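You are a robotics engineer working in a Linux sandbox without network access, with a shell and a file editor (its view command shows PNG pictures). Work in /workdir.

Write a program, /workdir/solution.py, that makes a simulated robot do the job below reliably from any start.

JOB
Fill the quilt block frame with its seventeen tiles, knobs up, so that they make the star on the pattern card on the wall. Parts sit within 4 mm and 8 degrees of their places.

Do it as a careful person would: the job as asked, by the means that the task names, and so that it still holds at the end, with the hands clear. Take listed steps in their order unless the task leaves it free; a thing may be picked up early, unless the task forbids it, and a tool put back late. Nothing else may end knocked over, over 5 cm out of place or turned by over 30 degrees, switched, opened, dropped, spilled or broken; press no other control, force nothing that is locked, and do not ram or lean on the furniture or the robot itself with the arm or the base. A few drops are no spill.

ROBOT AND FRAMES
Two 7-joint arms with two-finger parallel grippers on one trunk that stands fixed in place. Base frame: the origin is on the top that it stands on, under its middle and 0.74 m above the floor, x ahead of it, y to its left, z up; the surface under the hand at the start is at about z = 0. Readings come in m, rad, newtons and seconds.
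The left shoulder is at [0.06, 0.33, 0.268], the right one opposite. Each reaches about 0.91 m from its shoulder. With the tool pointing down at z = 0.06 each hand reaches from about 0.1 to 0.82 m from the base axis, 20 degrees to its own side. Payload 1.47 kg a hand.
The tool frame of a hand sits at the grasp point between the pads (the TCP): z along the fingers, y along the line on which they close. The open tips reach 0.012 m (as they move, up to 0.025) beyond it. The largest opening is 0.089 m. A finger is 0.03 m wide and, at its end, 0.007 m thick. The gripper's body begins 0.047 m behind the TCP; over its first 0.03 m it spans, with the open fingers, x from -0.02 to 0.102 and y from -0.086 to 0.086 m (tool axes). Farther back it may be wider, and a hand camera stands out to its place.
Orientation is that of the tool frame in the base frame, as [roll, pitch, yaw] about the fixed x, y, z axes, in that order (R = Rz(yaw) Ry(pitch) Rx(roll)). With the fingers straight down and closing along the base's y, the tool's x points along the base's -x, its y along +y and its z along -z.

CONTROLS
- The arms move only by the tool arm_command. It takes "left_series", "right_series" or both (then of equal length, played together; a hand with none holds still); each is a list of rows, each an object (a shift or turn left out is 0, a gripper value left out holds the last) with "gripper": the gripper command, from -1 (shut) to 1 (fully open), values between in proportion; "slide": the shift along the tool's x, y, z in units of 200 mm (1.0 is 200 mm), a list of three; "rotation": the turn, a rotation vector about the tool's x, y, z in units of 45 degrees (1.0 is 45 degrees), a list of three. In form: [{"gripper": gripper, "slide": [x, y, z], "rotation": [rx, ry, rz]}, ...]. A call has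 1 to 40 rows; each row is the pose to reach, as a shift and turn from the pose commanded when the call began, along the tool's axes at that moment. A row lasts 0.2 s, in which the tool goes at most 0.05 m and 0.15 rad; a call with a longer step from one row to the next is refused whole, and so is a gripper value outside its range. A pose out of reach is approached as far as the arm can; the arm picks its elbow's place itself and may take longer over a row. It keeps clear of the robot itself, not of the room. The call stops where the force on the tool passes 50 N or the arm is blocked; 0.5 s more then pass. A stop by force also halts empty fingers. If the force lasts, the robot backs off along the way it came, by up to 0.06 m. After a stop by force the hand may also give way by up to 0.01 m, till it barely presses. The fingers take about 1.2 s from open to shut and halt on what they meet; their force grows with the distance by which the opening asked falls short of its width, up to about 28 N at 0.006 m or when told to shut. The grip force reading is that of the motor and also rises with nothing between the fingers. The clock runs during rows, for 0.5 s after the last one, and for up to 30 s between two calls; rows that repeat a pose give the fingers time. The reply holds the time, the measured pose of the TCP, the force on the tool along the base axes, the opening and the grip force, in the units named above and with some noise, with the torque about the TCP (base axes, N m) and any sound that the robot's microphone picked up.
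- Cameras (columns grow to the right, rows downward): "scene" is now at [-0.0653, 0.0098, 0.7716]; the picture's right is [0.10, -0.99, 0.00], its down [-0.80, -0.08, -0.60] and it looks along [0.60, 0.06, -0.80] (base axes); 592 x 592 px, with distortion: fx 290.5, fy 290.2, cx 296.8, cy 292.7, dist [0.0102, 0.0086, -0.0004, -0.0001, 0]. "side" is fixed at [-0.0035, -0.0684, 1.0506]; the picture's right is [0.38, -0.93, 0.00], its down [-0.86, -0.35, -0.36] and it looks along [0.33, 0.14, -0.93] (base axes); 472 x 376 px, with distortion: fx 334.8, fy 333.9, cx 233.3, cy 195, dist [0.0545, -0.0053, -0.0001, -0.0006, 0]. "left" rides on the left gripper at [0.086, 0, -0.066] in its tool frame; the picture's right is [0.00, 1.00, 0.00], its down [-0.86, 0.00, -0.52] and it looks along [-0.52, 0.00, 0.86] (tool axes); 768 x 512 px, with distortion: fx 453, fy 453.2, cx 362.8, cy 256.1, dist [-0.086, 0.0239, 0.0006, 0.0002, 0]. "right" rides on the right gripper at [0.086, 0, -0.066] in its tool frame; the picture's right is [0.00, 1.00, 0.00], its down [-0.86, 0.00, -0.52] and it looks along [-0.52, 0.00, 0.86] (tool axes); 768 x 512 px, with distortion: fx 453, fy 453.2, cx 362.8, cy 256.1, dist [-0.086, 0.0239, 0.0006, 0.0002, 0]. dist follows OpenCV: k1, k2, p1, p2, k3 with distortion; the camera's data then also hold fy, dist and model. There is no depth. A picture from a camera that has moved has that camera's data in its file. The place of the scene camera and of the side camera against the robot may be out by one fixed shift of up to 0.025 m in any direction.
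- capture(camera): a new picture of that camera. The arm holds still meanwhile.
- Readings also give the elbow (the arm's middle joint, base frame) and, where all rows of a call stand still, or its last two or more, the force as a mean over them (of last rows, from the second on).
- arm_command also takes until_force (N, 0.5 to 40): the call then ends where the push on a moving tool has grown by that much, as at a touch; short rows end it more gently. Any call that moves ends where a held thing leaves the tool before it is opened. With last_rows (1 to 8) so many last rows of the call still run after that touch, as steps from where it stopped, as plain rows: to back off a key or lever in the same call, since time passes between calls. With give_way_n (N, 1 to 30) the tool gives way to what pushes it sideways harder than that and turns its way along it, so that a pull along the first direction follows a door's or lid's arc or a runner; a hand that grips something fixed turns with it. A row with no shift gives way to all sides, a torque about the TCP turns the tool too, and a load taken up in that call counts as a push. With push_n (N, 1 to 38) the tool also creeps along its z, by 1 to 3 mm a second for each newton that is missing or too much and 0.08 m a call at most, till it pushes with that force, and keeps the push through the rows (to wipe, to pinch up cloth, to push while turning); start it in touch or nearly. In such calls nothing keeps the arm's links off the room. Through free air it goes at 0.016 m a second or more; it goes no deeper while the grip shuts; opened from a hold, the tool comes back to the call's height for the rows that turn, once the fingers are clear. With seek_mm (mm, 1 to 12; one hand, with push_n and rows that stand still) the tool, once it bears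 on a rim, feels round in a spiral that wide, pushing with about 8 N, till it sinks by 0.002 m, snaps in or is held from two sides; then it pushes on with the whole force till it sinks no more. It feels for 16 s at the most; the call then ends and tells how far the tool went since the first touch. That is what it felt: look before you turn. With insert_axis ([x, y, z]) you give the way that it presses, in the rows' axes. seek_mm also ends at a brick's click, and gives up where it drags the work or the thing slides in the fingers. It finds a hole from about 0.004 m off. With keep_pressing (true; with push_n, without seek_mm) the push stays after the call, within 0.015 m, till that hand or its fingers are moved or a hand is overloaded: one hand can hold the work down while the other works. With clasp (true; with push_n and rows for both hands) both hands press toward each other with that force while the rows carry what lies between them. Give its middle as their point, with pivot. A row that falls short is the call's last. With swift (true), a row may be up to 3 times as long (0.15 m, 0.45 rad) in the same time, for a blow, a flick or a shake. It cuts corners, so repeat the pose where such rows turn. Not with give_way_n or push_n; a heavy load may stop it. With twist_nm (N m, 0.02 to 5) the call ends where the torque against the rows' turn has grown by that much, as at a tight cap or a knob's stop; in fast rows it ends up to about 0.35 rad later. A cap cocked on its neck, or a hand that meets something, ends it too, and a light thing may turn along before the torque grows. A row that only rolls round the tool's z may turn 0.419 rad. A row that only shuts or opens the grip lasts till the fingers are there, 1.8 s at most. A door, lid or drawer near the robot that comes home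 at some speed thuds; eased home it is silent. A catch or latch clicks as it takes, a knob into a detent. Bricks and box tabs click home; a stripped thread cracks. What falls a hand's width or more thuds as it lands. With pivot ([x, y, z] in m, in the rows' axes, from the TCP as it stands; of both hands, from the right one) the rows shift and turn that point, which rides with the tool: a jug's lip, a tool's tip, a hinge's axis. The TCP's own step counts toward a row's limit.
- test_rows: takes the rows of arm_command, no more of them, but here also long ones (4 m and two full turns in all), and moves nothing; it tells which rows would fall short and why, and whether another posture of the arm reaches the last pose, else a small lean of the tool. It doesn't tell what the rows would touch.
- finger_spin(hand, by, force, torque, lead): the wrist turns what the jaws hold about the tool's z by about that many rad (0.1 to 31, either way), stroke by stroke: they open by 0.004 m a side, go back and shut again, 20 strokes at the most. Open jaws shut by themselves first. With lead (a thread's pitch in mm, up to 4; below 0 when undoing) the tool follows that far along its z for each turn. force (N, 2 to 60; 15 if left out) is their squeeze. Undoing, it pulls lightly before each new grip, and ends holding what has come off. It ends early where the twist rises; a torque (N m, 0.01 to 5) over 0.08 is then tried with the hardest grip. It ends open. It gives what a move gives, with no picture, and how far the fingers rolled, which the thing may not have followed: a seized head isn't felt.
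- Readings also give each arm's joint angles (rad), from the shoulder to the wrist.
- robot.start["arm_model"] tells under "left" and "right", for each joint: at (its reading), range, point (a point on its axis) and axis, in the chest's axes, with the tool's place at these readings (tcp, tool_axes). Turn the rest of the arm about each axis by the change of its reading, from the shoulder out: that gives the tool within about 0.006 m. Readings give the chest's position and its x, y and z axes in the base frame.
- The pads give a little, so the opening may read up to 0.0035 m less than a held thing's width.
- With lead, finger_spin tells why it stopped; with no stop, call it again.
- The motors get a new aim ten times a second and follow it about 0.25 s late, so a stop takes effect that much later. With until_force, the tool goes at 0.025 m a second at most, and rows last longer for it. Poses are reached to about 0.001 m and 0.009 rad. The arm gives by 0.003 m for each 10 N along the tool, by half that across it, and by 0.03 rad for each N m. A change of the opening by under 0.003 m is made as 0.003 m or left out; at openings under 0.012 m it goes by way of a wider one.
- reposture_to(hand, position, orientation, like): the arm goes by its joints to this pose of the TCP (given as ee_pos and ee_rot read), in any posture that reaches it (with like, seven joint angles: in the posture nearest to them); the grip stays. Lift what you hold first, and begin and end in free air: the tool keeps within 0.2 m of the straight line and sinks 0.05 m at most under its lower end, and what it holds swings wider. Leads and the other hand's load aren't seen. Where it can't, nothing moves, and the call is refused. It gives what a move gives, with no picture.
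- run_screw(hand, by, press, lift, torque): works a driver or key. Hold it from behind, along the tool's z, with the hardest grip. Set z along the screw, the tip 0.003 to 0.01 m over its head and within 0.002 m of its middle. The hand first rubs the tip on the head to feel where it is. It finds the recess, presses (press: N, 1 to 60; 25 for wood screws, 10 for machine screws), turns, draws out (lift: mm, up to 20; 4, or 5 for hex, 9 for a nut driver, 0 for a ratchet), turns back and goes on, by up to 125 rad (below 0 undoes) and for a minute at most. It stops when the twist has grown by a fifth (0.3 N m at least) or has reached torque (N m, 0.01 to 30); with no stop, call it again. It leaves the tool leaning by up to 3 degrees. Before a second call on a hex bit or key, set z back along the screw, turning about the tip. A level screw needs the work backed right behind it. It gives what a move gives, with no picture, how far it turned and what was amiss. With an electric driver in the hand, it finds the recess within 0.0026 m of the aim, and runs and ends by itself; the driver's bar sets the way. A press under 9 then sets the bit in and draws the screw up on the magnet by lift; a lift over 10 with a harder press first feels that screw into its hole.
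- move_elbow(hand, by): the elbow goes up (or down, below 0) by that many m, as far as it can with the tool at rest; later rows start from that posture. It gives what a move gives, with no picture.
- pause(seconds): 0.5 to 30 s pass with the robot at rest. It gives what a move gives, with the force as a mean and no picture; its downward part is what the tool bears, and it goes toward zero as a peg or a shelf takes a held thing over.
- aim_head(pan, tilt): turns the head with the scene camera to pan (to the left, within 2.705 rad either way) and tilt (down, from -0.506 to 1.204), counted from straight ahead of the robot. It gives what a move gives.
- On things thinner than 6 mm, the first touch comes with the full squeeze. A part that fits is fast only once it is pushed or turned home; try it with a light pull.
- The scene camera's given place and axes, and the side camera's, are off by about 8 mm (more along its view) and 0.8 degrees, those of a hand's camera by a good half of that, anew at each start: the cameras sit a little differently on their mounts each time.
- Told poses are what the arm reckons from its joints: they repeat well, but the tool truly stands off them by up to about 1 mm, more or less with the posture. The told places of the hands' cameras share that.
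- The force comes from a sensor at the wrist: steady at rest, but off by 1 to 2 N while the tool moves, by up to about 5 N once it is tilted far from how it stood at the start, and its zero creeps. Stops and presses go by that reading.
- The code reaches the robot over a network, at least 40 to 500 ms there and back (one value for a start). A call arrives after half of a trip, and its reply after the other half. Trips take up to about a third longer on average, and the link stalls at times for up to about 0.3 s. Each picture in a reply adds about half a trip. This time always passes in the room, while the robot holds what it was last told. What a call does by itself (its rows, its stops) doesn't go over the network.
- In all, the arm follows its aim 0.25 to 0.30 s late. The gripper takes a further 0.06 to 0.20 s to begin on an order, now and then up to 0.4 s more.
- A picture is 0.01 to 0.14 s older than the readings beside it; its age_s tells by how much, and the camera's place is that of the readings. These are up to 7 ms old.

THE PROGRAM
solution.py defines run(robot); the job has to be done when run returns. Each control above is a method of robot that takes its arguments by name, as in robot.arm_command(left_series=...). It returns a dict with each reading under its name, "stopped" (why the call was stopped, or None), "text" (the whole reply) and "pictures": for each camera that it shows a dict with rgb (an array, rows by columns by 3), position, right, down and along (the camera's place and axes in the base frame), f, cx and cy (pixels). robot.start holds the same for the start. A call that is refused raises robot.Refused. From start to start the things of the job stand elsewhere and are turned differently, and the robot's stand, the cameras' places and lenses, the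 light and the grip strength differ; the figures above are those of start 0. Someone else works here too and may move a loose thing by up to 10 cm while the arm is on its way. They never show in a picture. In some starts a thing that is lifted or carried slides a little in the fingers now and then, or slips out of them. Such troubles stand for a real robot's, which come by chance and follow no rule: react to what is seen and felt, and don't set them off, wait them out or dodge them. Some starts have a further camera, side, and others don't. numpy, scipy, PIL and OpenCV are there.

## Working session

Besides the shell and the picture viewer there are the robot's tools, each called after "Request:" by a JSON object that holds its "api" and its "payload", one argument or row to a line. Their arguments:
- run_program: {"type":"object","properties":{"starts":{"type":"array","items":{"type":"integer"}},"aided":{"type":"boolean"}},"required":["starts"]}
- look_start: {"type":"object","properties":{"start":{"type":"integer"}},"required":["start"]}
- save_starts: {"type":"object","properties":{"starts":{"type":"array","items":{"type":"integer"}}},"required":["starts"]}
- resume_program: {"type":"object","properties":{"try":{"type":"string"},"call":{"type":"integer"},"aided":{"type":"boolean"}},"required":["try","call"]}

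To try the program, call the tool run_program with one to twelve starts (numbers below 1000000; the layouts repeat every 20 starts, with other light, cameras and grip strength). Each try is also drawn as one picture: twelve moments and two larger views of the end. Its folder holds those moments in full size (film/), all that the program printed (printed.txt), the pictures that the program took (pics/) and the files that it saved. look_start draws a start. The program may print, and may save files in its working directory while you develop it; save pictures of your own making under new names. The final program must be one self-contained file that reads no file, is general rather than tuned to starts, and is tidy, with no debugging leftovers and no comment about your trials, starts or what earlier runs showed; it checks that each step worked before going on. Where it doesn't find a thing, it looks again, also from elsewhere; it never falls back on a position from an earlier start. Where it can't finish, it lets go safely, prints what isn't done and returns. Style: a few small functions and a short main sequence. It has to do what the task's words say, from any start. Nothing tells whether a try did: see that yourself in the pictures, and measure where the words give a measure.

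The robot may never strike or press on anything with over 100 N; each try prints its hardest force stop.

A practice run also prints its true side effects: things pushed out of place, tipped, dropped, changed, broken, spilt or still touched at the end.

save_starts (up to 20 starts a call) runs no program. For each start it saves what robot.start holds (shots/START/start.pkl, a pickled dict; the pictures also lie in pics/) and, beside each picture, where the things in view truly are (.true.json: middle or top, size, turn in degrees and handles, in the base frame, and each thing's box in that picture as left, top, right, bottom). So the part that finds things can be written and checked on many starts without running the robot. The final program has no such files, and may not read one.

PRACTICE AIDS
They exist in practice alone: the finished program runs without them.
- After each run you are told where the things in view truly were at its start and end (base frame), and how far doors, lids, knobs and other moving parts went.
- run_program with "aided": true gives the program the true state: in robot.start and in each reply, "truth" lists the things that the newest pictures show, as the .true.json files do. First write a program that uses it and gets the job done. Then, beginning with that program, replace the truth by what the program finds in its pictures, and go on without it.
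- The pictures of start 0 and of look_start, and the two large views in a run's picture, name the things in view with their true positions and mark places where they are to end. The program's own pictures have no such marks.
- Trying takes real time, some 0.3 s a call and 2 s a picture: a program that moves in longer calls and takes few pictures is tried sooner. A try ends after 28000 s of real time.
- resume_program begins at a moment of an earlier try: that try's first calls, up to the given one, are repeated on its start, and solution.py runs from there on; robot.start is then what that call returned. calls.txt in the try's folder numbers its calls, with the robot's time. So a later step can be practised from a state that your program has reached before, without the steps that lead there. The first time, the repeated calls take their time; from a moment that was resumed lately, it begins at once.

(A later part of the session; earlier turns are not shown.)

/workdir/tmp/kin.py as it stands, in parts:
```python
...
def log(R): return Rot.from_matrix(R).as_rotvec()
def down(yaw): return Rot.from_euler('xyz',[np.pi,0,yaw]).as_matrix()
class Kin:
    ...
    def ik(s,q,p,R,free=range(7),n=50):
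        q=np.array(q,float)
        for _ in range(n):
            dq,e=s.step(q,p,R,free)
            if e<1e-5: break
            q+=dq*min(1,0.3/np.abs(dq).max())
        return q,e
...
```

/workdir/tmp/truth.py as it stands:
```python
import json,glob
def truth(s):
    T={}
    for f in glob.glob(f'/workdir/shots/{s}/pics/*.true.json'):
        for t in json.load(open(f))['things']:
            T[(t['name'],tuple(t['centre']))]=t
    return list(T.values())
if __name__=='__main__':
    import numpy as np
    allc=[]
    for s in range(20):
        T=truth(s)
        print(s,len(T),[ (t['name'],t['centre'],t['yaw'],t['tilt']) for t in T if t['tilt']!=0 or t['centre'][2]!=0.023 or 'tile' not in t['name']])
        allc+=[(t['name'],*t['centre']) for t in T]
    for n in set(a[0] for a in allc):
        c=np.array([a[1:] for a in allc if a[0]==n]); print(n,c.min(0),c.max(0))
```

```bash
cd /workdir; python3 - <<'E'
import sys; sys.path.insert(0,'tmp')
from truth import *
import numpy as np
for s in range(20):
    for t in truth(s):
        c=np.array(t['centre'][:2]); a=np.linalg.norm(c-[.06,.33]); b=np.linalg.norm(c-[.06,-.33])
        if min(a,b)<0.225: print(s,t['name'],t['centre'],t['tilt'],round(a,3),round(b,3), '' if max(a,b)<0.69 else '***')
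E
sed -n '1,/^if __name__/p' tmp/kin.py | head -n -1 > tmp/base.py
cat >> tmp/base.py <<'E'
import time
def pose(r,h): return np.array(r[h+'_ee_pos']),Rot.from_euler('xyz',r[h+'_ee_rot']).as_matrix()
class X:
    def __init__(s,robot):
        np.set_printoptions(precision=4,suppress=True,linewidth=170)
        s.robot=robot; s.r=robot.start; s.k={h:Kin(robot.start,h) for h in ('left','right')}; s.log=[]
        s.cmd={h:pose(s.r,h) for h in s.k}
    def rep(s,what,h,p,R,t):
        r=s.r; p1,R1=pose(r,h)
        print(what,h,np.array(p),'err',np.round((p1-p)*1000,2),np.round(log(R1@R.T),4),r['stopped'],'rt',round(time.time()-t,2),'clk',r['clock'],r[h+'_joint angles'],'F',r[h+'_wrist_force'],r[h+'_ft_torque'],'w',r[h+'_grip_width'],r[h+'_finger_force'])
    def move(s,h,p,R,g=None,hold=0,step=0.045,**kw):
        p0,R0=s.cmd[h]; p=np.array(p,float)
        d=R0.T@(p-p0); rv=log(R0.T@R)
        n=int(max(np.linalg.norm(d)/step,np.linalg.norm(rv)/0.14))+1
        rows=[{'slide':list(d*min(i+1,n)/n/0.2),'rotation':list(rv*min(i+1,n)/n/(np.pi/4))} for i in range(n+hold)]
        if g is not None:
            for r in rows: r['gripper']=g
        t=time.time()
        s.r=s.robot.arm_command(**{h+'_series':rows},**kw)
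        s.cmd[h]=pose(s.r,h) if s.r['stopped'] else (p,R)
        s.rep('move',h,p,R,t); return s.r
    def post(s,h,p,R,q=None):
        k=s.k[h]; p=np.array(p,float)
        if q is None:
            sg=1 if h=='right' else -1
            az=np.arctan2(p[1]-k.pt[0][1],p[0]-.06); yaw=np.arctan2(R[1,0],R[0,0])
            q,e=k.ik([sg*az,0,0,2,0,1.1,sg*((az-yaw+np.pi)%(2*np.pi)-np.pi)],p,R,[0,1,3,4,5,6])
        t=time.time()
        try:
            s.r=s.robot.reposture_to(hand=h,position=list(p),orientation=list(Rot.from_matrix(R).as_euler('xyz')),like=list(q))
        except s.robot.Refused as e:
            print('REFUSED',h,p,q,e); return None
        s.cmd[h]=(p,R); print('  like',q)
        s.rep('post',h,p,R,t); return s.r
    def cap(s,h,tag=''):
        r=s.robot.capture(camera=h); s.log.append({'h':h,'tag':tag,'pic':r['pictures'][h],'r':{k:v for k,v in s.r.items() if k not in('pictures','arm_model')},'truth':r.get('truth')})
        pickle.dump(s.log,open('log.pkl','wb'))
E
cp tmp/base.py solution.py; cat >> solution.py <<'E'
def run(robot):
    x=X(robot)
    print(x.post('left',[.38,.33,.25],down(0))['text']); x.cap('left','survey')
    x.post('right',[.38,-.33,.25],down(0)); x.cap('right','survey'); x.cap('scene')
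    for h,y in (('right',-.33),('left',.33)):
        az=np.arctan2(-y,.29)
        for z in (.14,.22):
          for a in (-2.36,-.79,.79,2.36):
            R=down(az+a); c=np.array([.35,0,0])
            p=c+R[:,0]*((z+.066)*.5-.086)+[0,0,z]
            if x.post(h,p,R): x.cap(h,'frame')
        x.post(h,[.38,y,.25],down(0))
    h='right'
    x.post(h,[.475,-.19,.12],down(0)); x.cap(h,'sq')
    x.move(h,[.475,-.19,.07],down(0),g=-.2,hold=2); x.cap(h,'sq')
    x.move(h,[.475,-.19,.07],down(0),g=-1); x.cap(h,'shut')
    x.move(h,[.42,-.27,.05],down(0),g=-1)
    print(x.move(h,[.42,-.27,.0],down(0),until_force=3,step=.004)['text']); x.cap(h,'touch')
    print(x.move(h,[.42,-.27,.05],down(0),g=-.69,hold=3)['text']);
    print(x.move(h,[.42,-.27,.0],down(0),until_force=3,step=.004)['text']); x.cap(h,'touch')
    x.move(h,[.42,-.27,.05],down(0),g=-.3,hold=3)
    x.move(h,[.42,-.27,.0],down(0),until_force=3,step=.004); x.cap(h,'touch')
    x.move(h,[.42,-.27,.07],down(0),g=-.2)
    x.move(h,[.475,-.19,.07],down(0))
    x.move(h,[.475,-.19,.045],down(0),until_force=5); x.cap(h,'pre')
    print(x.move(h,[.475,-.19,.045],down(0),g=-1)['text']); x.cap(h,'grip')
    x.move(h,[.475,-.19,.09],down(0)); x.cap(h,'held')
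    x.move(h,[.42,-.07,.09],down(0)); x.cap(h,'held')
    x.move(h,[.36,-.0,.09],down(0.5),hold=3); x.cap(h,'held')
    print(x.move(h,[.36,-.0,.03],down(0.5),until_force=4,step=.004)['text']); x.cap(h,'down')
    x.move(h,x.cmd[h][0],x.cmd[h][1],g=-.5); x.cap(h,'open')
    x.move(h,[.36,-.0,.12],down(0.5),hold=3); x.cap(h,'after')
E
```

```text
0 large triangle tile [0.219, 0.197, 0.023] 0 0.207 0.55 
0 small square tile [0.219, -0.389, 0.023] 0 0.736 0.17 ***
0 large triangle tile [0.168, 0.438, 0.013] 21 0.153 0.776 ***
1 small square tile [0.235, -0.29, 0.023] 0 0.644 0.18 
1 large triangle tile [0.178, 0.188, 0.015] 22 0.185 0.531 
1 blue triangle tile [0.24, -0.364, 0.023] 0 0.717 0.183 ***
2 large triangle tile [0.209, 0.26, 0.023] 0 0.165 0.609 
2 small square tile [0.216, -0.275, 0.023] 0 0.625 0.165 
2 large triangle tile [0.187, 0.42, 0.023] 0 0.156 0.761 ***
2 blue triangle tile [0.208, -0.17, 0.023] 0 0.521 0.218 
3 small square tile [0.219, -0.266, 0.023] 0 0.617 0.171 
3 large triangle tile [0.225, 0.19, 0.023] 0 0.216 0.546 
3 small square tile [0.215, -0.365, 0.023] 0 0.712 0.159 ***
3 large triangle tile [0.194, 0.372, 0.023] 0 0.14 0.715 ***
4 small square tile [0.276, -0.384, 0.023] 0 0.746 0.223 ***
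4 small square tile [0.188, -0.29, 0.023] 0 0.633 0.134 
4 blue triangle tile [0.273, -0.277, 0.023] 0 0.643 0.219 
4 small square tile [0.201, -0.499, 0.023] 0 0.841 0.22 ***
4 blue triangle tile [0.19, -0.364, 0.023] 0 0.706 0.134 ***
5 small square tile [0.237, -0.411, 0.023] 0 0.762 0.195 ***
5 large triangle tile [0.172, 0.204, 0.013] 21 0.169 0.546 
5 large triangle tile [0.226, 0.35, 0.023] 0 0.167 0.7 ***
5 blue triangle tile [0.193, -0.274, 0.023] 0 0.618 0.144 
6 large triangle tile [0.184, 0.23, 0.02] 11 0.159 0.574 
6 small square tile [0.251, -0.354, 0.023] 0 0.71 0.193 ***
6 large triangle tile [0.204, 0.349, 0.023] 0 0.145 0.694 ***
6 blue triangle tile [0.213, -0.269, 0.023] 0 0.618 0.165 
7 large triangle tile [0.167, 0.25, 0.018] 8 0.134 0.59 
7 small square tile [0.212, -0.259, 0.023] 0 0.608 0.168 
7 blue triangle tile [0.22, -0.339, 0.023] 0 0.688 0.16 
8 small square tile [0.22, -0.184, 0.023] 0 0.538 0.217 
8 small square tile [0.26, -0.35, 0.023] 0 0.709 0.201 ***
8 large triangle tile [0.176, 0.329, 0.019] 9 0.116 0.669 
8 blue triangle tile [0.206, -0.27, 0.023] 0 0.618 0.158 
9 small square tile [0.183, -0.166, 0.02] 10 0.511 0.205 
9 red triangle tile [0.275, -0.289, 0.023] 0 0.655 0.219 
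9 large triangle tile [0.172, 0.38, 0.018] 9 0.123 0.719 ***
9 blue triangle tile [0.241, -0.372, 0.023] 0 0.725 0.186 ***
10 large triangle tile [0.271, 0.265, 0.023] 0 0.221 0.631 
10 blue triangle tile [0.259, -0.383, 0.023] 0 0.74 0.206 ***
10 red triangle tile [0.214, -0.301, 0.023] 0 0.65 0.157 
10 large triangle tile [0.226, 0.4, 0.023] 0 0.18 0.749 ***
11 small square tile [0.227, -0.264, 0.023] 0 0.617 0.18 
11 small square tile [0.217, -0.488, 0.023] 0 0.833 0.223 ***
11 large triangle tile [0.178, 0.319, 0.019] 10 0.119 0.66 
11 blue triangle tile [0.22, -0.342, 0.023] 0 0.691 0.16 ***
12 small square tile [0.183, -0.209, 0.019] 11 0.553 0.173 
12 large triangle tile [0.192, 0.326, 0.023] 0 0.132 0.669 
12 blue triangle tile [0.224, -0.328, 0.023] 0 0.678 0.164 
13 small square tile [0.228, -0.358, 0.023] 0 0.708 0.17 ***
13 large triangle tile [0.224, 0.229, 0.023] 0 0.193 0.583 
13 small square tile [0.185, -0.173, 0.02] 11 0.518 0.201 
13 large triangle tile [0.177, 0.364, 0.019] 10 0.122 0.704 ***
14 small square tile [0.164, -0.295, 0.023] 0 0.634 0.11 
14 large triangle tile [0.259, 0.25, 0.023] 0 0.214 0.613 
14 blue triangle tile [0.158, -0.477, 0.023] 0 0.813 0.177 ***
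14 red triangle tile [0.216, -0.37, 0.023] 0 0.717 0.161 ***
14 large triangle tile [0.148, 0.216, 0.022] 12 0.144 0.553 
15 small square tile [0.242, -0.344, 0.023] 0 0.698 0.183 ***
15 large triangle tile [0.232, 0.267, 0.023] 0 0.183 0.621 
15 blue triangle tile [0.198, -0.261, 0.022] 16 0.607 0.154 
16 large triangle tile [0.223, 0.177, 0.023] 0 0.224 0.533 
16 small square tile [0.202, -0.274, 0.023] 0 0.62 0.153 
16 large triangle tile [0.202, 0.408, 0.023] 0 0.162 0.752 ***
16 blue triangle tile [0.212, -0.36, 0.023] 0 0.707 0.155 ***
17 small square tile [0.276, -0.373, 0.023] 0 0.735 0.22 ***
17 large triangle tile [0.201, 0.276, 0.023] 0 0.151 0.622 
17 small square tile [0.187, -0.302, 0.02] 15 0.645 0.13 
17 large triangle tile [0.167, 0.454, 0.018] 8 0.164 0.791 ***
18 large triangle tile [0.199, 0.176, 0.023] 14 0.207 0.525 
18 small square tile [0.19, -0.255, 0.021] 12 0.599 0.15 
18 large triangle tile [0.226, 0.35, 0.023] 0 0.167 0.7 ***
18 blue triangle tile [0.213, -0.377, 0.023] 0 0.723 0.16 ***
19 large triangle tile [0.259, 0.275, 0.023] 0 0.206 0.637 
19 large triangle tile [0.195, 0.44, 0.018] 8 0.174 0.782 ***
```

Request:
{"api": "run_program", "payload": {
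  "starts": [0],
  "aided": true
}}

```text
start 0: the program ran to its end; ended at 97 s after 72 calls; force stops 0; side effects: none; picture: runs/004_start0/film.png
truly, at the start (base frame, m): large square tile middle [0.481, 0.193, 0.023], turned 110.0 degrees; small square tile middle [0.475, -0.19, 0.023], turned -90.0 degrees; large triangle tile middle [0.346, 0.215, 0.023], turned -45.0 degrees; blue triangle tile middle [0.41, 0.461, 0.023], turned 13.0 degrees; red triangle tile middle [0.507, 0.322, 0.023], turned 150.0 degrees; small square tile middle [0.421, -0.433, 0.023], turned 59.0 degrees; large triangle tile middle [0.219, 0.197, 0.023], turned -30.0 degrees; blue triangle tile middle [0.517, -0.304, 0.023], turned -71.0 degrees; red triangle tile middle [0.397, -0.182, 0.023], turned 90.0 degrees; small square tile middle [0.238, -0.19, 0.023], turned -90.0 degrees; large triangle tile middle [0.36, 0.338, 0.023], turned -152.0 degrees; blue triangle tile middle [0.323, -0.177, 0.023], turned 0.0 degrees; red triangle tile middle [0.289, -0.283, 0.023], turned -38.0 degrees; small square tile middle [0.219, -0.389, 0.023], turned 43.0 degrees; large triangle tile middle [0.168, 0.438, 0.013], turned 124.0 degrees; blue triangle tile middle [0.327, -0.388, 0.023], turned -90.0 degrees
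truly, at the end (base frame, m): large square tile middle [0.481, 0.193, 0.023], turned 110.0 degrees; small square tile middle [0.36, 0.0, 0.031], turned -62.0 degrees; large triangle tile middle [0.346, 0.215, 0.023], turned -45.0 degrees; blue triangle tile middle [0.41, 0.461, 0.023], turned 13.0 degrees; red triangle tile middle [0.507, 0.322, 0.023], turned 150.0 degrees; small square tile middle [0.421, -0.433, 0.023], turned 59.0 degrees; large triangle tile middle [0.219, 0.197, 0.023], turned -30.0 degrees; blue triangle tile middle [0.517, -0.304, 0.023], turned -71.0 degrees; red triangle tile middle [0.397, -0.182, 0.023], turned 90.0 degrees; small square tile middle [0.238, -0.19, 0.023], turned -90.0 degrees; large triangle tile middle [0.36, 0.338, 0.023], turned -152.0 degrees; blue triangle tile middle [0.323, -0.177, 0.023], turned 0.0 degrees; red triangle tile middle [0.289, -0.283, 0.023], turned -38.0 degrees; small square tile middle [0.219, -0.389, 0.023], turned 43.0 degrees; large triangle tile middle [0.168, 0.438, 0.013], turned 124.0 degrees; blue triangle tile middle [0.327, -0.388, 0.023], turned -90.0 degrees
 z of: [3.491, -4.189]
chest position: [-0.0001, -0.0001, 0.2678]
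chest axes: [[1.0, 0.0, 0.0], [0.0, 1.0, 0.0], [0.0, 0.0, 1.0]]
head pan, tilt: [0.103, 0.929]
move right [ 0.475 -0.19   0.09 ] err [-0.5  0.1 -0.1] [-0.0004 -0.002  -0.    ] None rt 1.2 clk 87.6 [0.265, 0.112, 0.061, 2.346, -0.012, 0.682, 0.337] F [0.1, 0.2, 0.1] [-0.03, 0.01, 0.02] w 0.0127 27.9
move right [ 0.42 -0.07  0.09] err [-0.3  1.  -0.7] [-0.0016 -0.002  -0.002 ] None rt 1.34 clk 88.9 [0.438, 0.136, 0.19, 2.321, -0.044, 0.688, 0.661] F [0.0, -0.1, 0.6] [0.02, 0.0, 0.01] w 0.0127 27.9
move right [ 0.36 -0.    0.09] err [-0.5  0.3 -1.1] [-0.0015  0.0015 -0.002 ] None rt 1.79 clk 91.0 [0.522, 0.147, 0.314, 2.313, -0.072, 0.693, 0.389] F [0.1, -0.1, 0.1] [0.01, 0.0, 0.0] w 0.0127 28.0
move right [ 0.36 -0.    0.03] err [ 0.4  0.5 22.5] [-0.0024  0.001  -0.002 ] stopped in row 11 (right hand): the force on the tool changed by as much as was asked; the commanded pose now lies on the row's line, as far along as the tool got rt 2.9 clk 94.0 [0.532, 0.237, 0.297, 2.328, -0.124, 0.592, 0.426] F [-0.3, -0.3, 0.9] [0.04, -0.05, 0.03] w 0.0127 27.4
clock: 94.0
left_ee_pos: [0.3798, 0.3301, 0.2498]
left_ee_rot: [-3.14, 0.0, 0.001]
left_wrist_force: [0.1, 0.4, 0.0]
left_ft_torque: [-0.06, 0.01, 0.0]
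left_grip_width: 0.0889
left_finger_force: 0.1
left_joint angles: [0.005, -0.532, -0.003, 2.47, -0.003, 1.204, 0.005]
left_elbow: [-0.0441, 0.3308, 0.5471]
right_ee_pos: [0.3604, 0.0005, 0.0525]
right_ee_rot: [3.14, 0.002, 0.498]
right_wrist_force: [-0.3, -0.3, 0.9]
right_ft_torque: [0.04, -0.05, 0.03]
right_grip_width: 0.0127
right_finger_force: 27.4
right_joint angles: [0.532, 0.237, 0.297, 2.328, -0.124, 0.592, 0.426]
right_elbow: [0.1541, -0.2569, 0.5412]
right joints allow a turn about the tool's z of: [2.793, -4.189]
chest position: [-0.0001, -0.0001, 0.2678]
chest axes: [[1.0, 0.0, 0.0], [0.0, 1.0, 0.0], [0.0, 0.0, 1.0]]
head pan, tilt: [0.103, 0.929]
stopped in row 11 (right hand): the force on the tool changed by as much as was asked; the commanded pose now lies on the row's line, as far along as the tool got
move right [0.3604 0.0005 0.0525] err [0.1 0.  0. ] [0. 0. 0.] None rt 0.95 clk 95.3 [0.532, 0.237, 0.297, 2.327, -0.124, 0.592, 0.426] F [0.0, -0.3, 0.6] [0.05, -0.01, 0.03] w 0.0224 0.1
move right [ 0.36 -0.    0.12] err [-0.3 -0.5 -0.4] [-0.0024  0.001  -0.002 ] None rt 0.83 clk 97.0 [0.511, 0.079, 0.325, 2.29, -0.037, 0.78, 0.361] F [0.0, 0.0, 0.5] [0.01, -0.01, 0.01] w 0.0224 0.1
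```

```bash
cd /workdir; grep -E '^(move|post|REF|  like|stopped)' runs/004_start0/printed.txt | cut -c1-330; sed -n 3,30p runs/004_start0/printed.txt | tail -12; cat > tmp/mont.py <<'E'
import sys,pickle,cv2,numpy as np
def mont(ims,cols,scale=1,out='/workdir/tmp/m0.png',labels=None):
    H=max(i.shape[0] for i in ims); W=max(i.shape[1] for i in ims)
    o=[]
    for k,i in enumerate(ims):
        a=np.zeros((H,W,3),np.uint8); a[:i.shape[0],:i.shape[1]]=i if i.ndim==3 else i[...,None]
        if scale!=1: a=cv2.resize(a,None,fx=scale,fy=scale,interpolation=cv2.INTER_AREA if scale<1 else cv2.INTER_CUBIC)
        if labels: cv2.putText(a,str(labels[k]),(3,14),0,0.5,(255,255,0))
        o.append(a)
    while len(o)%cols: o.append(o[0]*0)
    cv2.imwrite(out,np.vstack([np.hstack(o[i:i+cols]) for i in range(0,len(o),cols)])[:,:,::-1])
E
python3 -c "
import sys; sys.path.insert(0,'tmp')
from mont import *
L=pickle.load(open('runs/004_start0/log.pkl','rb'))
print([(i,l['h'],l['tag']) for i,l in enumerate(L)])
mont([L[i]['pic']['rgb'] for i in (0,1,3,8)],2)
mont([L[i]['pic']['rgb'] for i in range(19,len(L))],3,.66,'tmp/m1.png',[l['tag'] for l in L[19:]])
"
```

```text
  like [-0.0007 -0.5323  0.      2.4688 -0.0001  1.2051 -0.0005]
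post left [0.38 0.33 0.25] err [-0.1  0.5 -0.5] [-0.0036 -0.002  -0.    ] None rt 1.79 clk 3.8 [-0.005, -0.534, 0.0, 2.473, 0.003, 1.201, -0.007] F [-0.2, 0.0, 0.0] [0.0, -0.02, 0.0] w 0.0889 0.1
  like [-0.0003 -0.5324  0.      2.4691  0.0001  1.205  -0.0002]
post right [ 0.38 -0.33  0.25] err [-0.3 -0.2 -0.8] [-0.0036  0.002  -0.002 ] None rt 1.63 clk 7.4 [0.021, -0.532, -0.016, 2.471, -0.012, 1.204, 0.014] F [0.6, -0.1, 0.7] [0.03, 0.08, 0.0] w 0.0889 0.0
  like [ 0.8217 -0.0186  0.      2.3337  0.0001  0.8266  2.332 ]
post right [ 0.351 -0.017  0.14 ] err [-0.53  0.57  0.5 ] [-0.002   0.0005  0.0022] None rt 1.61 clk 11.1 [0.682, -0.017, 0.141, 2.332, 0.0, 0.829, 2.332] F [0.2, -0.2, 0.2] [0.02, 0.02, 0.01] w 0.0889 0.1
  like [0.8227 0.0552 0.     2.2458 0.     0.8406 0.763 ]
post right [0.367 0.001 0.14 ] err [-0.17  0.28 -0.3 ] [-0.0016 -0.0001 -0.0018] None rt 1.34 clk 13.8 [0.653, 0.058, 0.173, 2.244, -0.016, 0.841, 0.778] F [0.0, -0.1, 0.1] [0.02, -0.01, 0.01] w 0.0889 0.1
  like [ 0.8761  0.0557  0.      2.2453  0.      0.8407 -0.7636]
post right [0.3488 0.017  0.14  ] err [-0.03 -0.16 -0.3 ] [-0.002  -0.0007 -0.0008] None rt 1.32 clk 16.4 [0.62, 0.058, 0.258, 2.244, -0.021, 0.841, -0.747] F [0.0, -0.1, 0.2] [0.01, -0.01, 0.0] w 0.0889 0.1
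  like [ 0.8777 -0.0182  0.      2.3332  0.0001  0.8267 -2.3321]
post right [ 0.333  -0.0012  0.14  ] err [ 0.16  0.46 -0.3 ] [ 0.0017 -0.0019  0.0014] None rt 1.29 clk 19.1 [0.588, -0.019, 0.29, 2.335, 0.007, 0.822, -2.337] F [0.3, 0.0, 0.6] [0.0, 0.05, 0.01] w 0.0889 0.1
  like [ 0.7494 -0.218   0.      2.2957  0.0001  1.064   2.2597]
post right [ 0.3535 -0.0569  0.22  ] err [ 0.35 -0.4   0.3 ] [ 0.0022 -0.0035  0.0022] None rt 2.96 clk 25.1 [0.693, -0.222, 0.052, 2.299, 0.012, 1.059, 2.246] F [0.2, -0.2, 0.3] [0.02, 0.01, 0.01] w 0.0889 0.0
  like [0.7652 0.0466 0.     2.0098 0.     1.0853 0.7055]
post right [0.4069 0.0034 0.22  ] err [ 0.3  -0.01  0.  ] [-0.0005 -0.002   0.0012] None rt 1.31 clk 27.7 [0.737, 0.047, 0.03, 2.011, -0.002, 1.084, 0.707] F [-0.1, -0.5, 0.3] [0.07, -0.01, -0.01] w 0.0889 0.1
  like [ 0.9336  0.047   0.      2.0093  0.      1.0854 -0.7061]
post right [0.3461 0.0569 0.22  ] err [ 0.13 -0.06  0.  ] [ 0.0001 -0.0016  0.0022] None rt 1.21 clk 30.3 [0.773, 0.047, 0.164, 2.011, -0.01, 1.082, -0.702] F [0.3, 0.0, 0.3] [0.0, 0.04, 0.0] w 0.0889 0.1
  like [ 0.9499 -0.2175  0.      2.2952  0.0001  1.064  -2.2598]
post right [ 0.2931 -0.0039  0.22  ] err [-0.43 -0.01 -0.1 ] [ 0.0034  0.0022 -0.0006] None rt 1.4 clk 33.0 [0.925, -0.22, 0.024, 2.299, 0.01, 1.061, -2.267] F [0.0, -0.3, 0.2] [0.04, 0.0, 0.01] w 0.0889 0.0
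  like [-0.0003 -0.5324  0.      2.4691  0.0001  1.205  -0.0002]
post right [ 0.38 -0.33  0.25] err [-0.1 -0.2 -0.3] [ 0.0036  0.002  -0.002 ] None rt 1.79 clk 36.4 [0.021, -0.531, -0.019, 2.47, -0.007, 1.206, 0.009] F [0.1, 0.0, 0.5] [0.0, 0.01, 0.02] w 0.0889 0.1
  like [ 0.8775 -0.0191  0.      2.3339 -0.0001  0.8268 -2.3322]
post left [0.333  0.0012 0.14  ] err [-0.74 -0.46 -0.1 ] [-0.0005  0.002   0.0006] None rt 1.98 clk 39.8 [0.719, -0.017, 0.161, 2.332, 0.005, 0.829, -2.334] F [0.4, 0.5, 0.0] [-0.08, 0.06, 0.0] w 0.0889 0.0
  like [ 0.8761  0.055   0.      2.2458 -0.0001  0.8408 -0.7636]
post left [ 0.3488 -0.017   0.14  ] err [ 0.47 -0.04  0.3 ] [-0.0018  0.0037  0.0028] None rt 1.32 clk 42.5 [0.71, 0.058, 0.166, 2.243, -0.009, 0.843, -0.754] F [-0.1, 0.0, 0.2] [-0.01, -0.02, -0.01] w 0.0889 0.0
  like [ 0.8225  0.0548  0.      2.2461 -0.0001  0.8408  0.7628]
post left [ 0.367 -0.001  0.14 ] err [-0.17  0.22  0.  ] [-0.0036  0.0002 -0.0012] None rt 1.3 clk 45.1 [0.705, 0.054, 0.117, 2.248, -0.005, 0.836, 0.764] F [0.1, 0.4, -0.3] [-0.06, 0.0, -0.01] w 0.0889 0.0
  like [ 0.8214 -0.0194  0.      2.3342 -0.0001  0.8268  2.3317]
post left [0.351 0.017 0.14 ] err [0.17 0.83 0.1 ] [-0.004  -0.0002 -0.0022] None rt 1.31 clk 47.8 [0.698, -0.021, 0.122, 2.337, 0.007, 0.824, 2.323] F [0.3, 0.4, -0.2] [-0.07, 0.03, 0.0] w 0.0889 0.1
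  like [ 0.9498 -0.2184  0.      2.2958 -0.0001  1.0643 -2.2599]
post left [0.2931 0.0039 0.22  ] err [-0.13 -0.09 -0.1 ] [-0.0009 -0.004   0.0036] None rt 2.94 clk 53.9 [0.951, -0.22, 0.002, 2.299, -0.003, 1.059, -2.253] F [0.1, 0.8, -0.1] [-0.13, 0.02, 0.0] w 0.0889 0.0
  like [ 0.9336  0.0464  0.      2.0098 -0.0001  1.0855 -0.7061]
post left [ 0.3461 -0.0569  0.22  ] err [ 0.03 -0.54  0.2 ] [0.0024 0.0054 0.0038] None rt 1.38 clk 56.5 [0.852, 0.051, 0.084, 2.004, -0.002, 1.093, -0.698] F [-0.2, 0.3, 0.1] [-0.06, -0.03, -0.01] w 0.0889 0.1
  like [ 0.765   0.0462  0.      2.01   -0.0001  1.0854  0.7053]
post left [ 0.4069 -0.0034  0.22  ] err [-0.3   0.01 -0.6 ] [ 0.0004 -0.004   0.0038] None rt 1.25 clk 59.1 [0.768, 0.044, -0.002, 2.016, -0.003, 1.079, 0.712] F [-0.1, 0.5, 0.0] [-0.08, -0.03, -0.01] w 0.0889 0.2
  like [ 0.749  -0.2187  0.      2.2961 -0.0001  1.0643  2.2594]
post left [0.3535 0.0569 0.22  ] err [-0.35  0.4   0.2 ] [-0.0001 -0.0016  0.0008] None rt 1.35 clk 61.7 [0.674, -0.222, 0.072, 2.299, 0.017, 1.063, 2.246] F [-0.2, 0.3, 0.0] [-0.05, -0.03, -0.01] w 0.0889 0.0
  like [-0.0007 -0.5323  0.      2.4688 -0.0001  1.2051 -0.0005]
post left [0.38 0.33 0.25] err [-0.2  0.  -0.2] [0.0016 0.     0.    ] None rt 1.89 clk 65.2 [0.005, -0.532, -0.003, 2.47, -0.003, 1.204, 0.005] F [0.1, 0.0, 0.0] [-0.01, 0.0, -0.01] w 0.0889 0.0
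  like [0.325  0.0509 0.     2.3176 0.0001 0.7731 0.3252]
post right [ 0.475 -0.19   0.12 ] err [0.3 0.3 0. ] [0.0016 0.002  0.002 ] None rt 1.11 clk 66.7 [0.281, 0.052, 0.044, 2.314, 0.0, 0.775, 0.325] F [0.0, 0.1, 0.6] [-0.02, -0.02, 0.03] w 0.0889 0.0
move right [ 0.475 -0.19   0.07 ] err [ 0.1  0.1 -0.2] [ 0.0016 -0.003   0.    ] None rt 0.83 clk 68.2 [0.281, 0.159, 0.044, 2.36, -0.01, 0.62, 0.333] F [-0.1, -0.3, 0.0] [0.05, -0.02, 0.02] w 0.0356 0.1
move right [ 0.475 -0.19   0.07 ] err [ 0.1  0.1 -0.2] [ 0.0016 -0.003   0.    ] None rt 0.86 clk 69.8 [0.281, 0.159, 0.044, 2.36, -0.01, 0.62, 0.333] F [0.0, -0.3, 0.2] [0.04, -0.01, 0.02] w 0.0 23.1
move right [ 0.42 -0.27  0.05] err [-0.2 -0.4  0.3] [ 0.0036 -0.005  -0.002 ] None rt 0.98 clk 71.3 [0.187, 0.01, -0.023, 2.632, 0.003, 0.494, 0.161] F [-0.3, -0.1, 0.5] [0.02, -0.06, 0.01] w 0.0 22.8
move right [ 0.42 -0.27  0.  ] err [ 0.  -0.2 33.4] [ 0.0016 -0.002   0.    ] stopped in row 6 (right hand): the force on the tool changed by as much as was asked; the commanded pose now lies on the row's line, as far along as the tool got rt 1.9 clk 73.1 [0.187, 0.068, -0.021, 2.634, 0.007, 0.438, 0.159] F [0.0, 0.0, 0.7] [0.01
stopped in row 6 (right hand): the force on the tool changed by as much as was asked; the commanded pose now lies on the row's line, as far along as the tool got
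move right [ 0.42 -0.27  0.05] err [-0.1 -0.3  0.4] [ 0.0016  0.004  -0.    ] None rt 1.02 clk 74.6 [0.185, 0.016, -0.021, 2.623, 0.003, 0.506, 0.161] F [0.1, -0.2, -0.2] [0.04, 0.0, 0.01] w 0.014 0.0
move right [ 0.42 -0.27  0.  ] err [-0.5 -0.1 34.4] [ 0.0006  0.005  -0.    ] stopped in row 6 (right hand): the force on the tool changed by as much as was asked; the commanded pose now lies on the row's line, as far along as the tool got rt 1.37 clk 76.4 [0.185, 0.066, -0.019, 2.628, 0.005, 0.45, 0.159] F [-0.7, -0.1, 1.5] [-0
stopped in row 6 (right hand): the force on the tool changed by as much as was asked; the commanded pose now lies on the row's line, as far along as the tool got
move right [ 0.42 -0.27  0.05] err [ 0.4 -0.1  0.1] [ 0.0016 -0.003   0.    ] None rt 1.08 clk 77.9 [0.185, 0.014, -0.021, 2.63, 0.002, 0.494, 0.162] F [0.1, -0.3, 0.1] [0.03, 0.01, 0.02] w 0.0307 0.2
move right [ 0.42 -0.27  0.  ] err [ 0.3  0.1 34. ] [ 0.0006 -0.002   0.    ] stopped in row 6 (right hand): the force on the tool changed by as much as was asked; the commanded pose now lies on the row's line, as far along as the tool got rt 1.53 clk 79.8 [0.185, 0.066, -0.019, 2.632, 0.003, 0.44, 0.162] F [-0.5, -0.3, 1.3] [0.
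move right [ 0.42 -0.27  0.07] err [ 0.2 -0.1  0.1] [ 0.0016 -0.003   0.    ] None rt 0.93 clk 81.2 [0.183, -0.049, -0.019, 2.621, 0.0, 0.564, 0.164] F [-0.1, -0.5, 0.1] [0.06, -0.02, 0.02] w 0.0359 0.2
move right [ 0.475 -0.19   0.07 ] err [ 0.5  0.3 -1. ] [-0.0016 -0.002  -0.    ] None rt 0.88 clk 82.8 [0.267, 0.164, 0.058, 2.354, -0.019, 0.623, 0.34] F [-0.1, -0.3, 0.6] [0.04, -0.02, 0.02] w 0.0359 0.1
move right [ 0.475 -0.19   0.045] err [ 0.   0.  -0.6] [-0.0016 -0.002  -0.    ] None rt 1.21 clk 84.5 [0.269, 0.223, 0.056, 2.367, -0.026, 0.552, 0.346] F [0.1, -0.3, 0.6] [0.04, 0.0, 0.02] w 0.0359 0.0
move right [ 0.475 -0.19   0.045] err [ 0.2  0.1 -0.3] [-0.0016 -0.002  -0.    ] None rt 1.48 clk 86.4 [0.269, 0.223, 0.056, 2.365, -0.026, 0.552, 0.346] F [0.0, -0.2, 0.7] [0.03, -0.01, 0.02] w 0.0127 27.8
move right [ 0.475 -0.19   0.09 ] err [-0.5  0.1 -0.1] [-0.0004 -0.002  -0.    ] None rt 1.2 clk 87.6 [0.265, 0.112, 0.061, 2.346, -0.012, 0.682, 0.337] F [0.1, 0.2, 0.1] [-0.03, 0.01, 0.02] w 0.0127 27.9
move right [ 0.42 -0.07  0.09] err [-0.3  1.  -0.7] [-0.0016 -0.002  -0.002 ] None rt 1.34 clk 88.9 [0.438, 0.136, 0.19, 2.321, -0.044, 0.688, 0.661] F [0.0, -0.1, 0.6] [0.02, 0.0, 0.01] w 0.0127 27.9
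move right [ 0.36 -0.    0.09] err [-0.5  0.3 -1.1] [-0.0015  0.0015 -0.002 ] None rt 1.79 clk 91.0 [0.522, 0.147, 0.314, 2.313, -0.072, 0.693, 0.389] F [0.1, -0.1, 0.1] [0.01, 0.0, 0.0] w 0.0127 28.0
move right [ 0.36 -0.    0.03] err [ 0.4  0.5 22.5] [-0.0024  0.001  -0.002 ] stopped in row 11 (right hand): the force on the tool changed by as much as was asked; the commanded pose now lies on the row's line, as far along as the tool got rt 2.9 clk 94.0 [0.532, 0.237, 0.297, 2.328, -0.124, 0.592, 0.426] F [-0.3, -0.3, 0.9] [0
stopped in row 11 (right hand): the force on the tool changed by as much as was asked; the commanded pose now lies on the row's line, as far along as the tool got
move right [0.3604 0.0005 0.0525] err [0.1 0.  0. ] [0. 0. 0.] None rt 0.95 clk 95.3 [0.532, 0.237, 0.297, 2.327, -0.124, 0.592, 0.426] F [0.0, -0.3, 0.6] [0.05, -0.01, 0.03] w 0.0224 0.1
move right [ 0.36 -0.    0.12] err [-0.3 -0.5 -0.4] [-0.0024  0.001  -0.002 ] None rt 0.83 clk 97.0 [0.511, 0.079, 0.325, 2.29, -0.037, 0.78, 0.361] F [0.0, 0.0, 0.5] [0.01, -0.01, 0.01] w 0.0224 0.1
right_elbow: [0.0359, -0.4131, 0.5532]
chest position: [-0.0001, -0.0001, 0.2678]
chest axes: [[1.0, 0.0, 0.0], [0.0, 1.0, 0.0], [0.0, 0.0, 1.0]]
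head pan, tilt: [0.103, 0.929]
  like [-0.0003 -0.5324  0.      2.4691  0.0001  1.205  -0.0002]
post right [ 0.38 -0.33  0.25] err [-0.3 -0.2 -0.8] [-0.0036  0.002  -0.002 ] None rt 1.63 clk 7.4 [0.021, -0.532, -0.016, 2.471, -0.012, 1.204, 0.014] F [0.6, -0.1, 0.7] [0.03, 0.08, 0.0] w 0.0889 0.0
  like [ 0.8217 -0.0186  0.      2.3337  0.0001  0.8266  2.332 ]
post right [ 0.351 -0.017  0.14 ] err [-0.53  0.57  0.5 ] [-0.002   0.0005  0.0022] None rt 1.61 clk 11.1 [0.682, -0.017, 0.141, 2.332, 0.0, 0.829, 2.332] F [0.2, -0.2, 0.2] [0.02, 0.02, 0.01] w 0.0889 0.1
  like [0.8227 0.0552 0.     2.2458 0.     0.8406 0.763 ]
post right [0.367 0.001 0.14 ] err [-0.17  0.28 -0.3 ] [-0.0016 -0.0001 -0.0018] None rt 1.34 clk 13.8 [0.653, 0.058, 0.173, 2.244, -0.016, 0.841, 0.778] F [0.0, -0.1, 0.1] [0.02, -0.01, 0.01] w 0.0889 0.1
  like [ 0.8761  0.0557  0.      2.2453  0.      0.8407 -0.7636]
post right [0.3488 0.017  0.14  ] err [-0.03 -0.16 -0.3 ] [-0.002  -0.0007 -0.0008] None rt 1.32 clk 16.4 [0.62, 0.058, 0.258, 2.244, -0.021, 0.841, -0.747] F [0.0, -0.1, 0.2] [0.01, -0.01, 0.0] w 0.0889 0.1
[(0, 'left', 'survey'), (1, 'right', 'survey'), (2, 'scene', ''), (3, 'right', 'frame'), (4, 'right', 'frame'), (5, 'right', 'frame'), (6, 'right', 'frame'), (7, 'right', 'frame'), (8, 'right', 'frame'), (9, 'right', 'frame'), (10, 'right', 'frame'), (11, 'left', 'frame'), (12, 'left', 'frame'), (13, 'left', 'frame'), (14, 'left', 'frame'), (15, 'left', 'frame'), (16, 'left', 'frame'), (17, 'left', 'frame'), (18, 'left', 'frame'), (19, 'right', 'sq'), (20, 'right', 'sq'), (21, 'right', 'shut'), (22, 'right', 'touch'), (23, 'right', 'touch'), (24, 'right', 'touch'), (25, 'right', 'pre'), (26, 'right', 'grip'), (27, 'right', 'held'), (28, 'right', 'held'), (29, 'right', 'held'), (30, 'right',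 'down'), (31, 'right', 'open'), (32, 'right', 'after')]
```

View /workdir/tmp/m0.png

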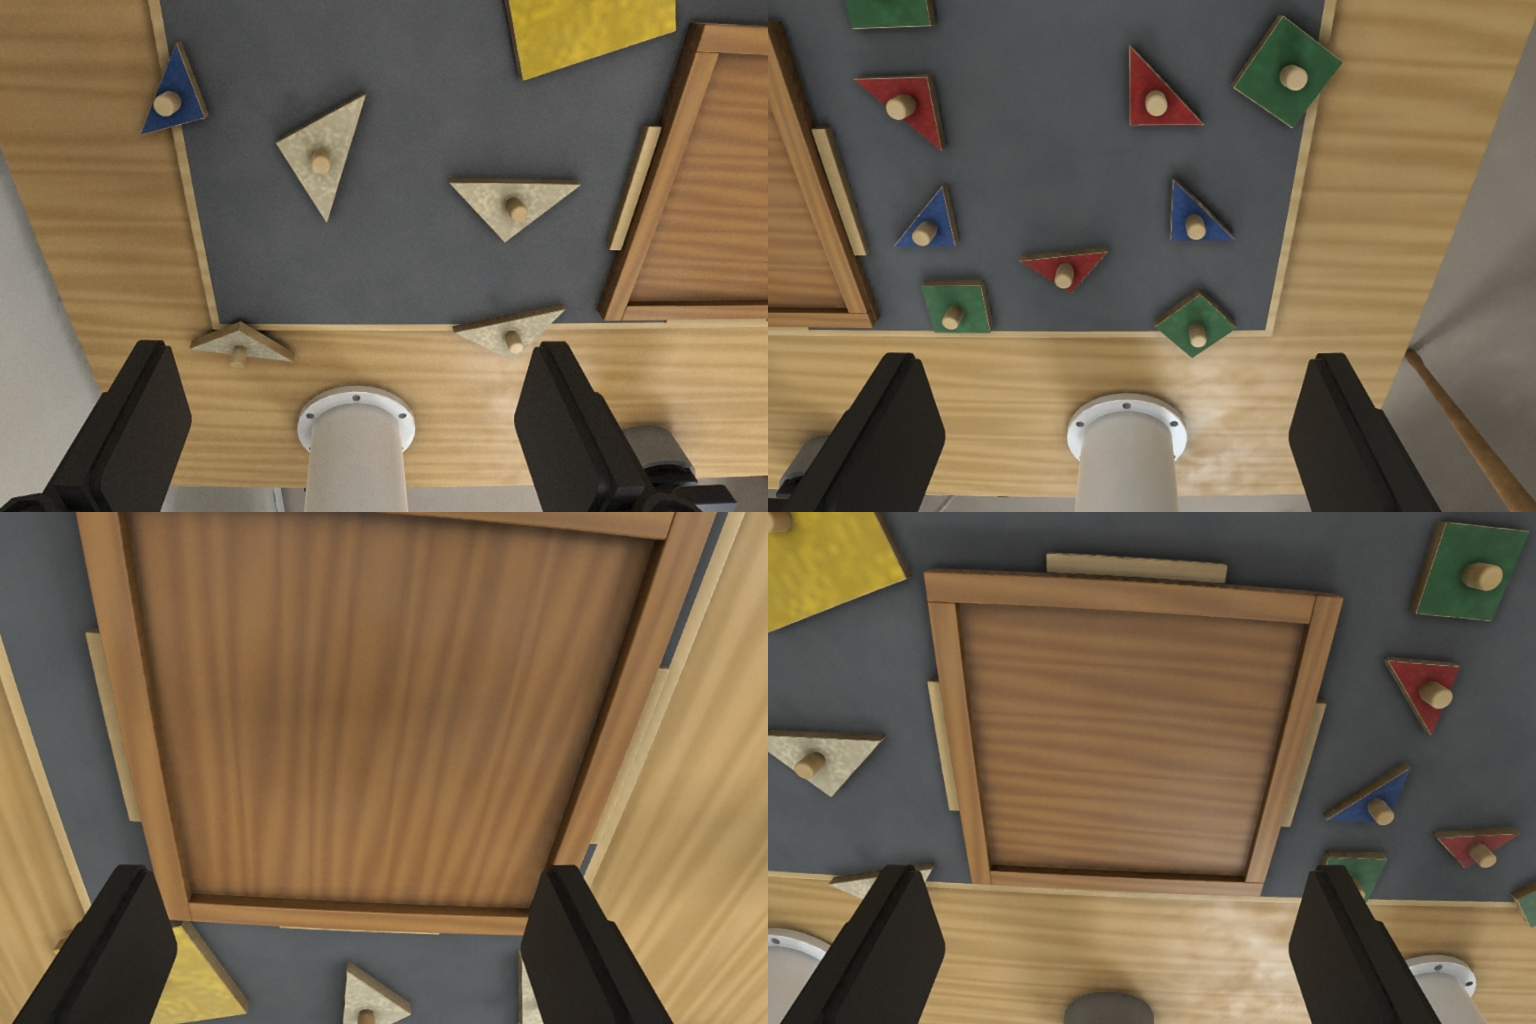

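View /workdir/tmp/m1.png

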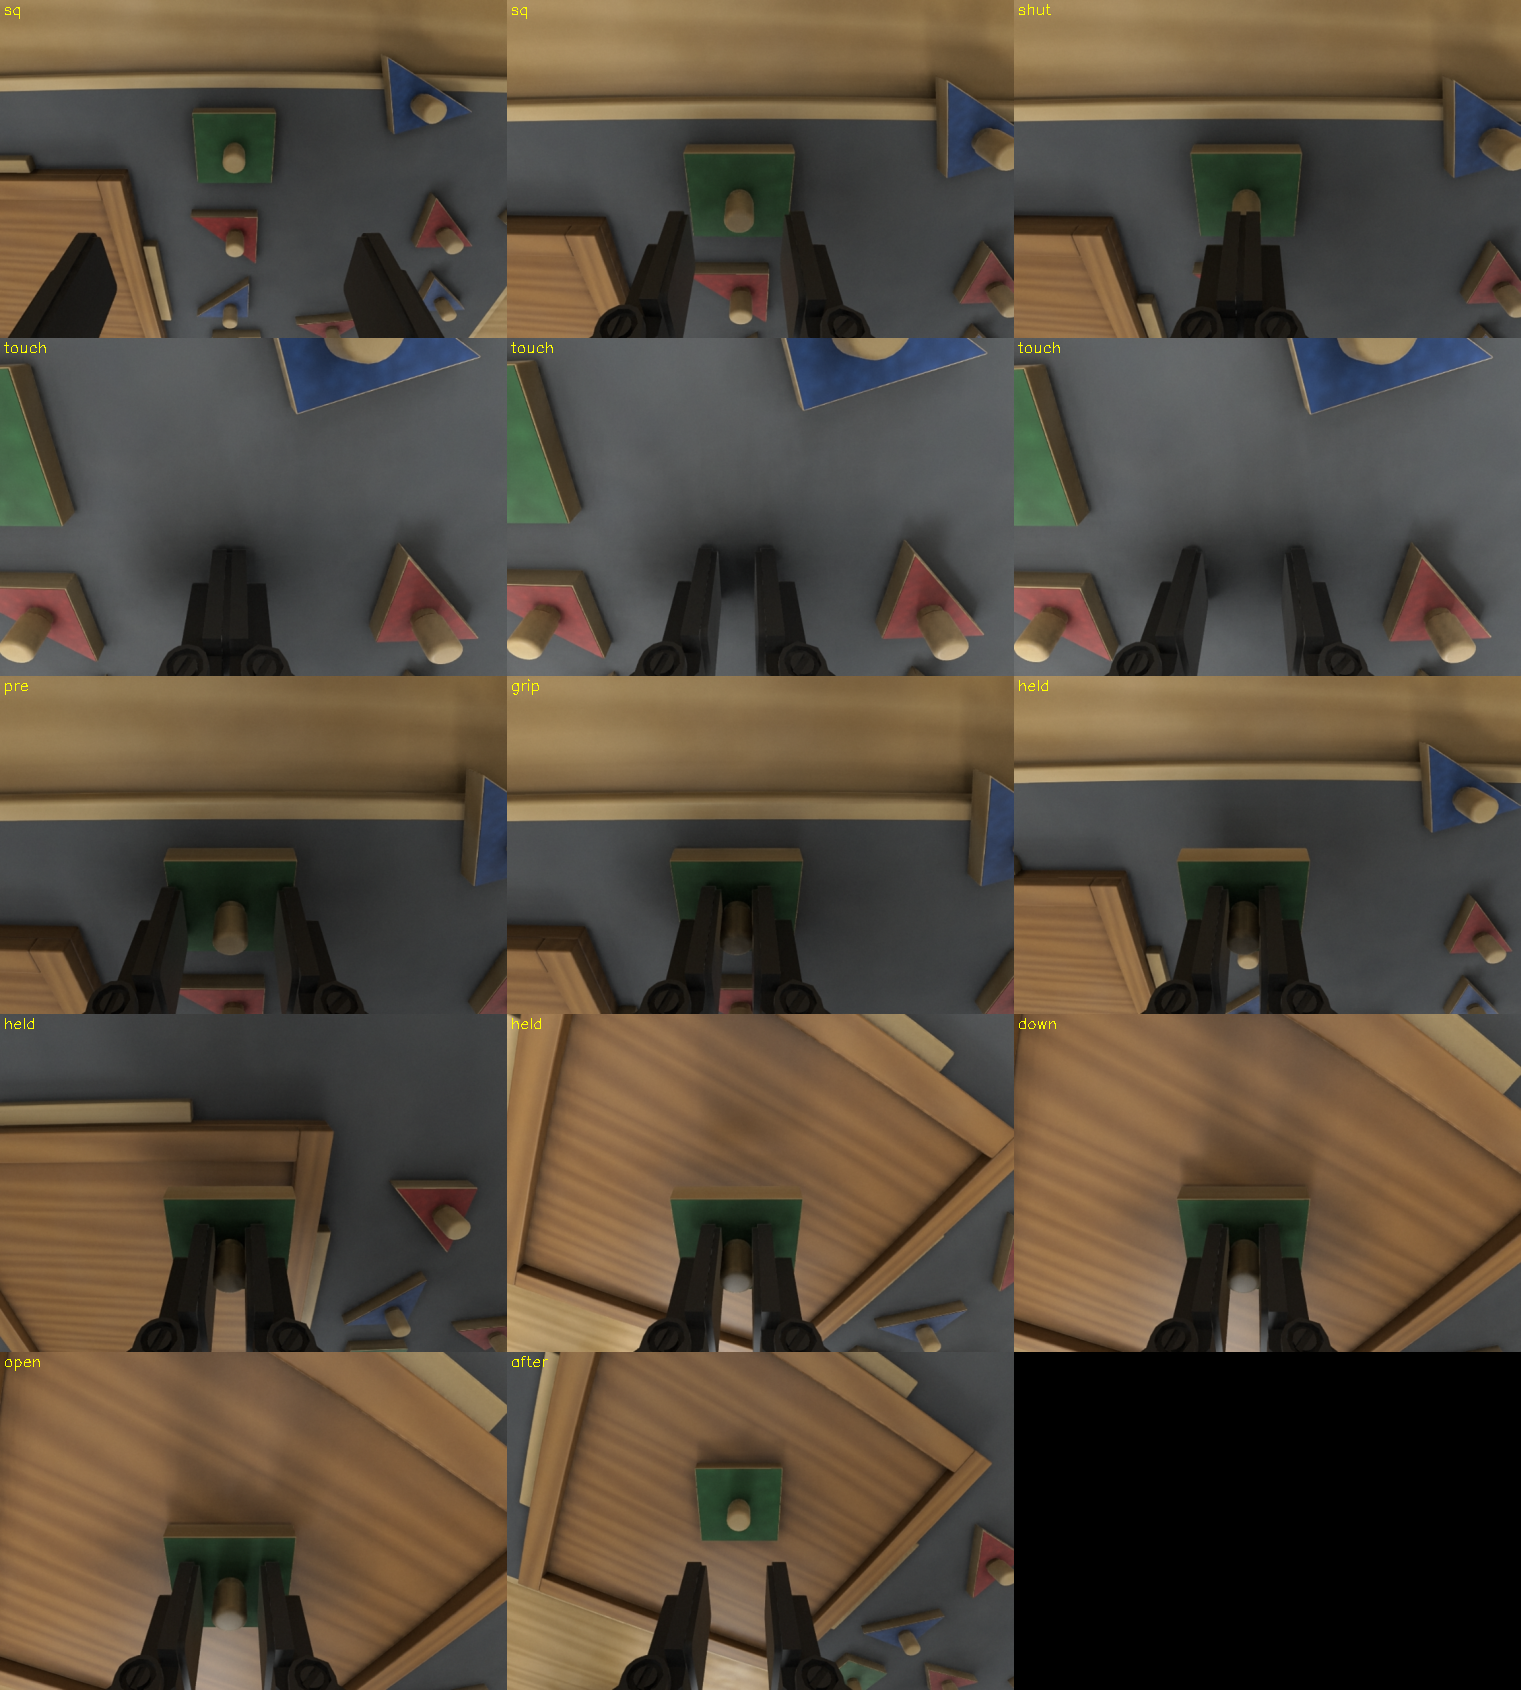

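```bash
cd /workdir; cat > tmp/a.py <<'E'
import sys; sys.path.insert(0,'tmp')
from mont import *
from kin import *
np.set_printoptions(precision=4,suppress=True,linewidth=170)
L=pickle.load(open('runs/004_start0/log.pkl','rb'))
def rel(r,h,p):
    R=Rot.from_euler('xyz',r[h+'_ee_rot']).as_matrix(); t=np.array(r[h+'_ee_pos'])
    C=np.array([p['right'],p['down'],p['along']]).T
    return R.T@(p['position']-t),Rot.from_matrix(R.T@C).as_euler('xyz')
for l in L[:24:2]: print(l['h'],*rel(l['r'],l['h'],l['pic']))
for s in range(4):
    d=pickle.load(open(f'shots/{s}/start.pkl','rb'))
    for h in ('left','right'): 
        p=d['pictures'][h]; print(s,h,*rel(d,h,p),p['fy'],p['cx'],p['cy'],p['dist'])
a=L[22]['pic']['rgb']; b=L[26]['pic']['rgb']; c=L[28]['pic']['rgb']
mont([a[290:510,530:760],b[240:460,230:460],c[140:360,380:610],a[0:220,420:650]],2,3)
E
python3 tmp/a.py
```

```text
left [ 0.0866 -0.0009 -0.0666] [-0.5432 -0.0006  1.5731]Traceback (most recent call last):
  File "/workdir/tmp/a.py", line 10, in <module>
    for l in L[:24:2]: print(l['h'],*rel(l['r'],l['h'],l['pic']))
                                     ~~~^^^^^^^^^^^^^^^^^^^^^^^^
  File "/workdir/tmp/a.py", line 7, in rel
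    R=Rot.from_euler('xyz',r[h+'_ee_rot']).as_matrix(); t=np.array(r[h+'_ee_pos'])
                           ~^^^^^^^^^^^^^
KeyError: 'scene_ee_rot'
```

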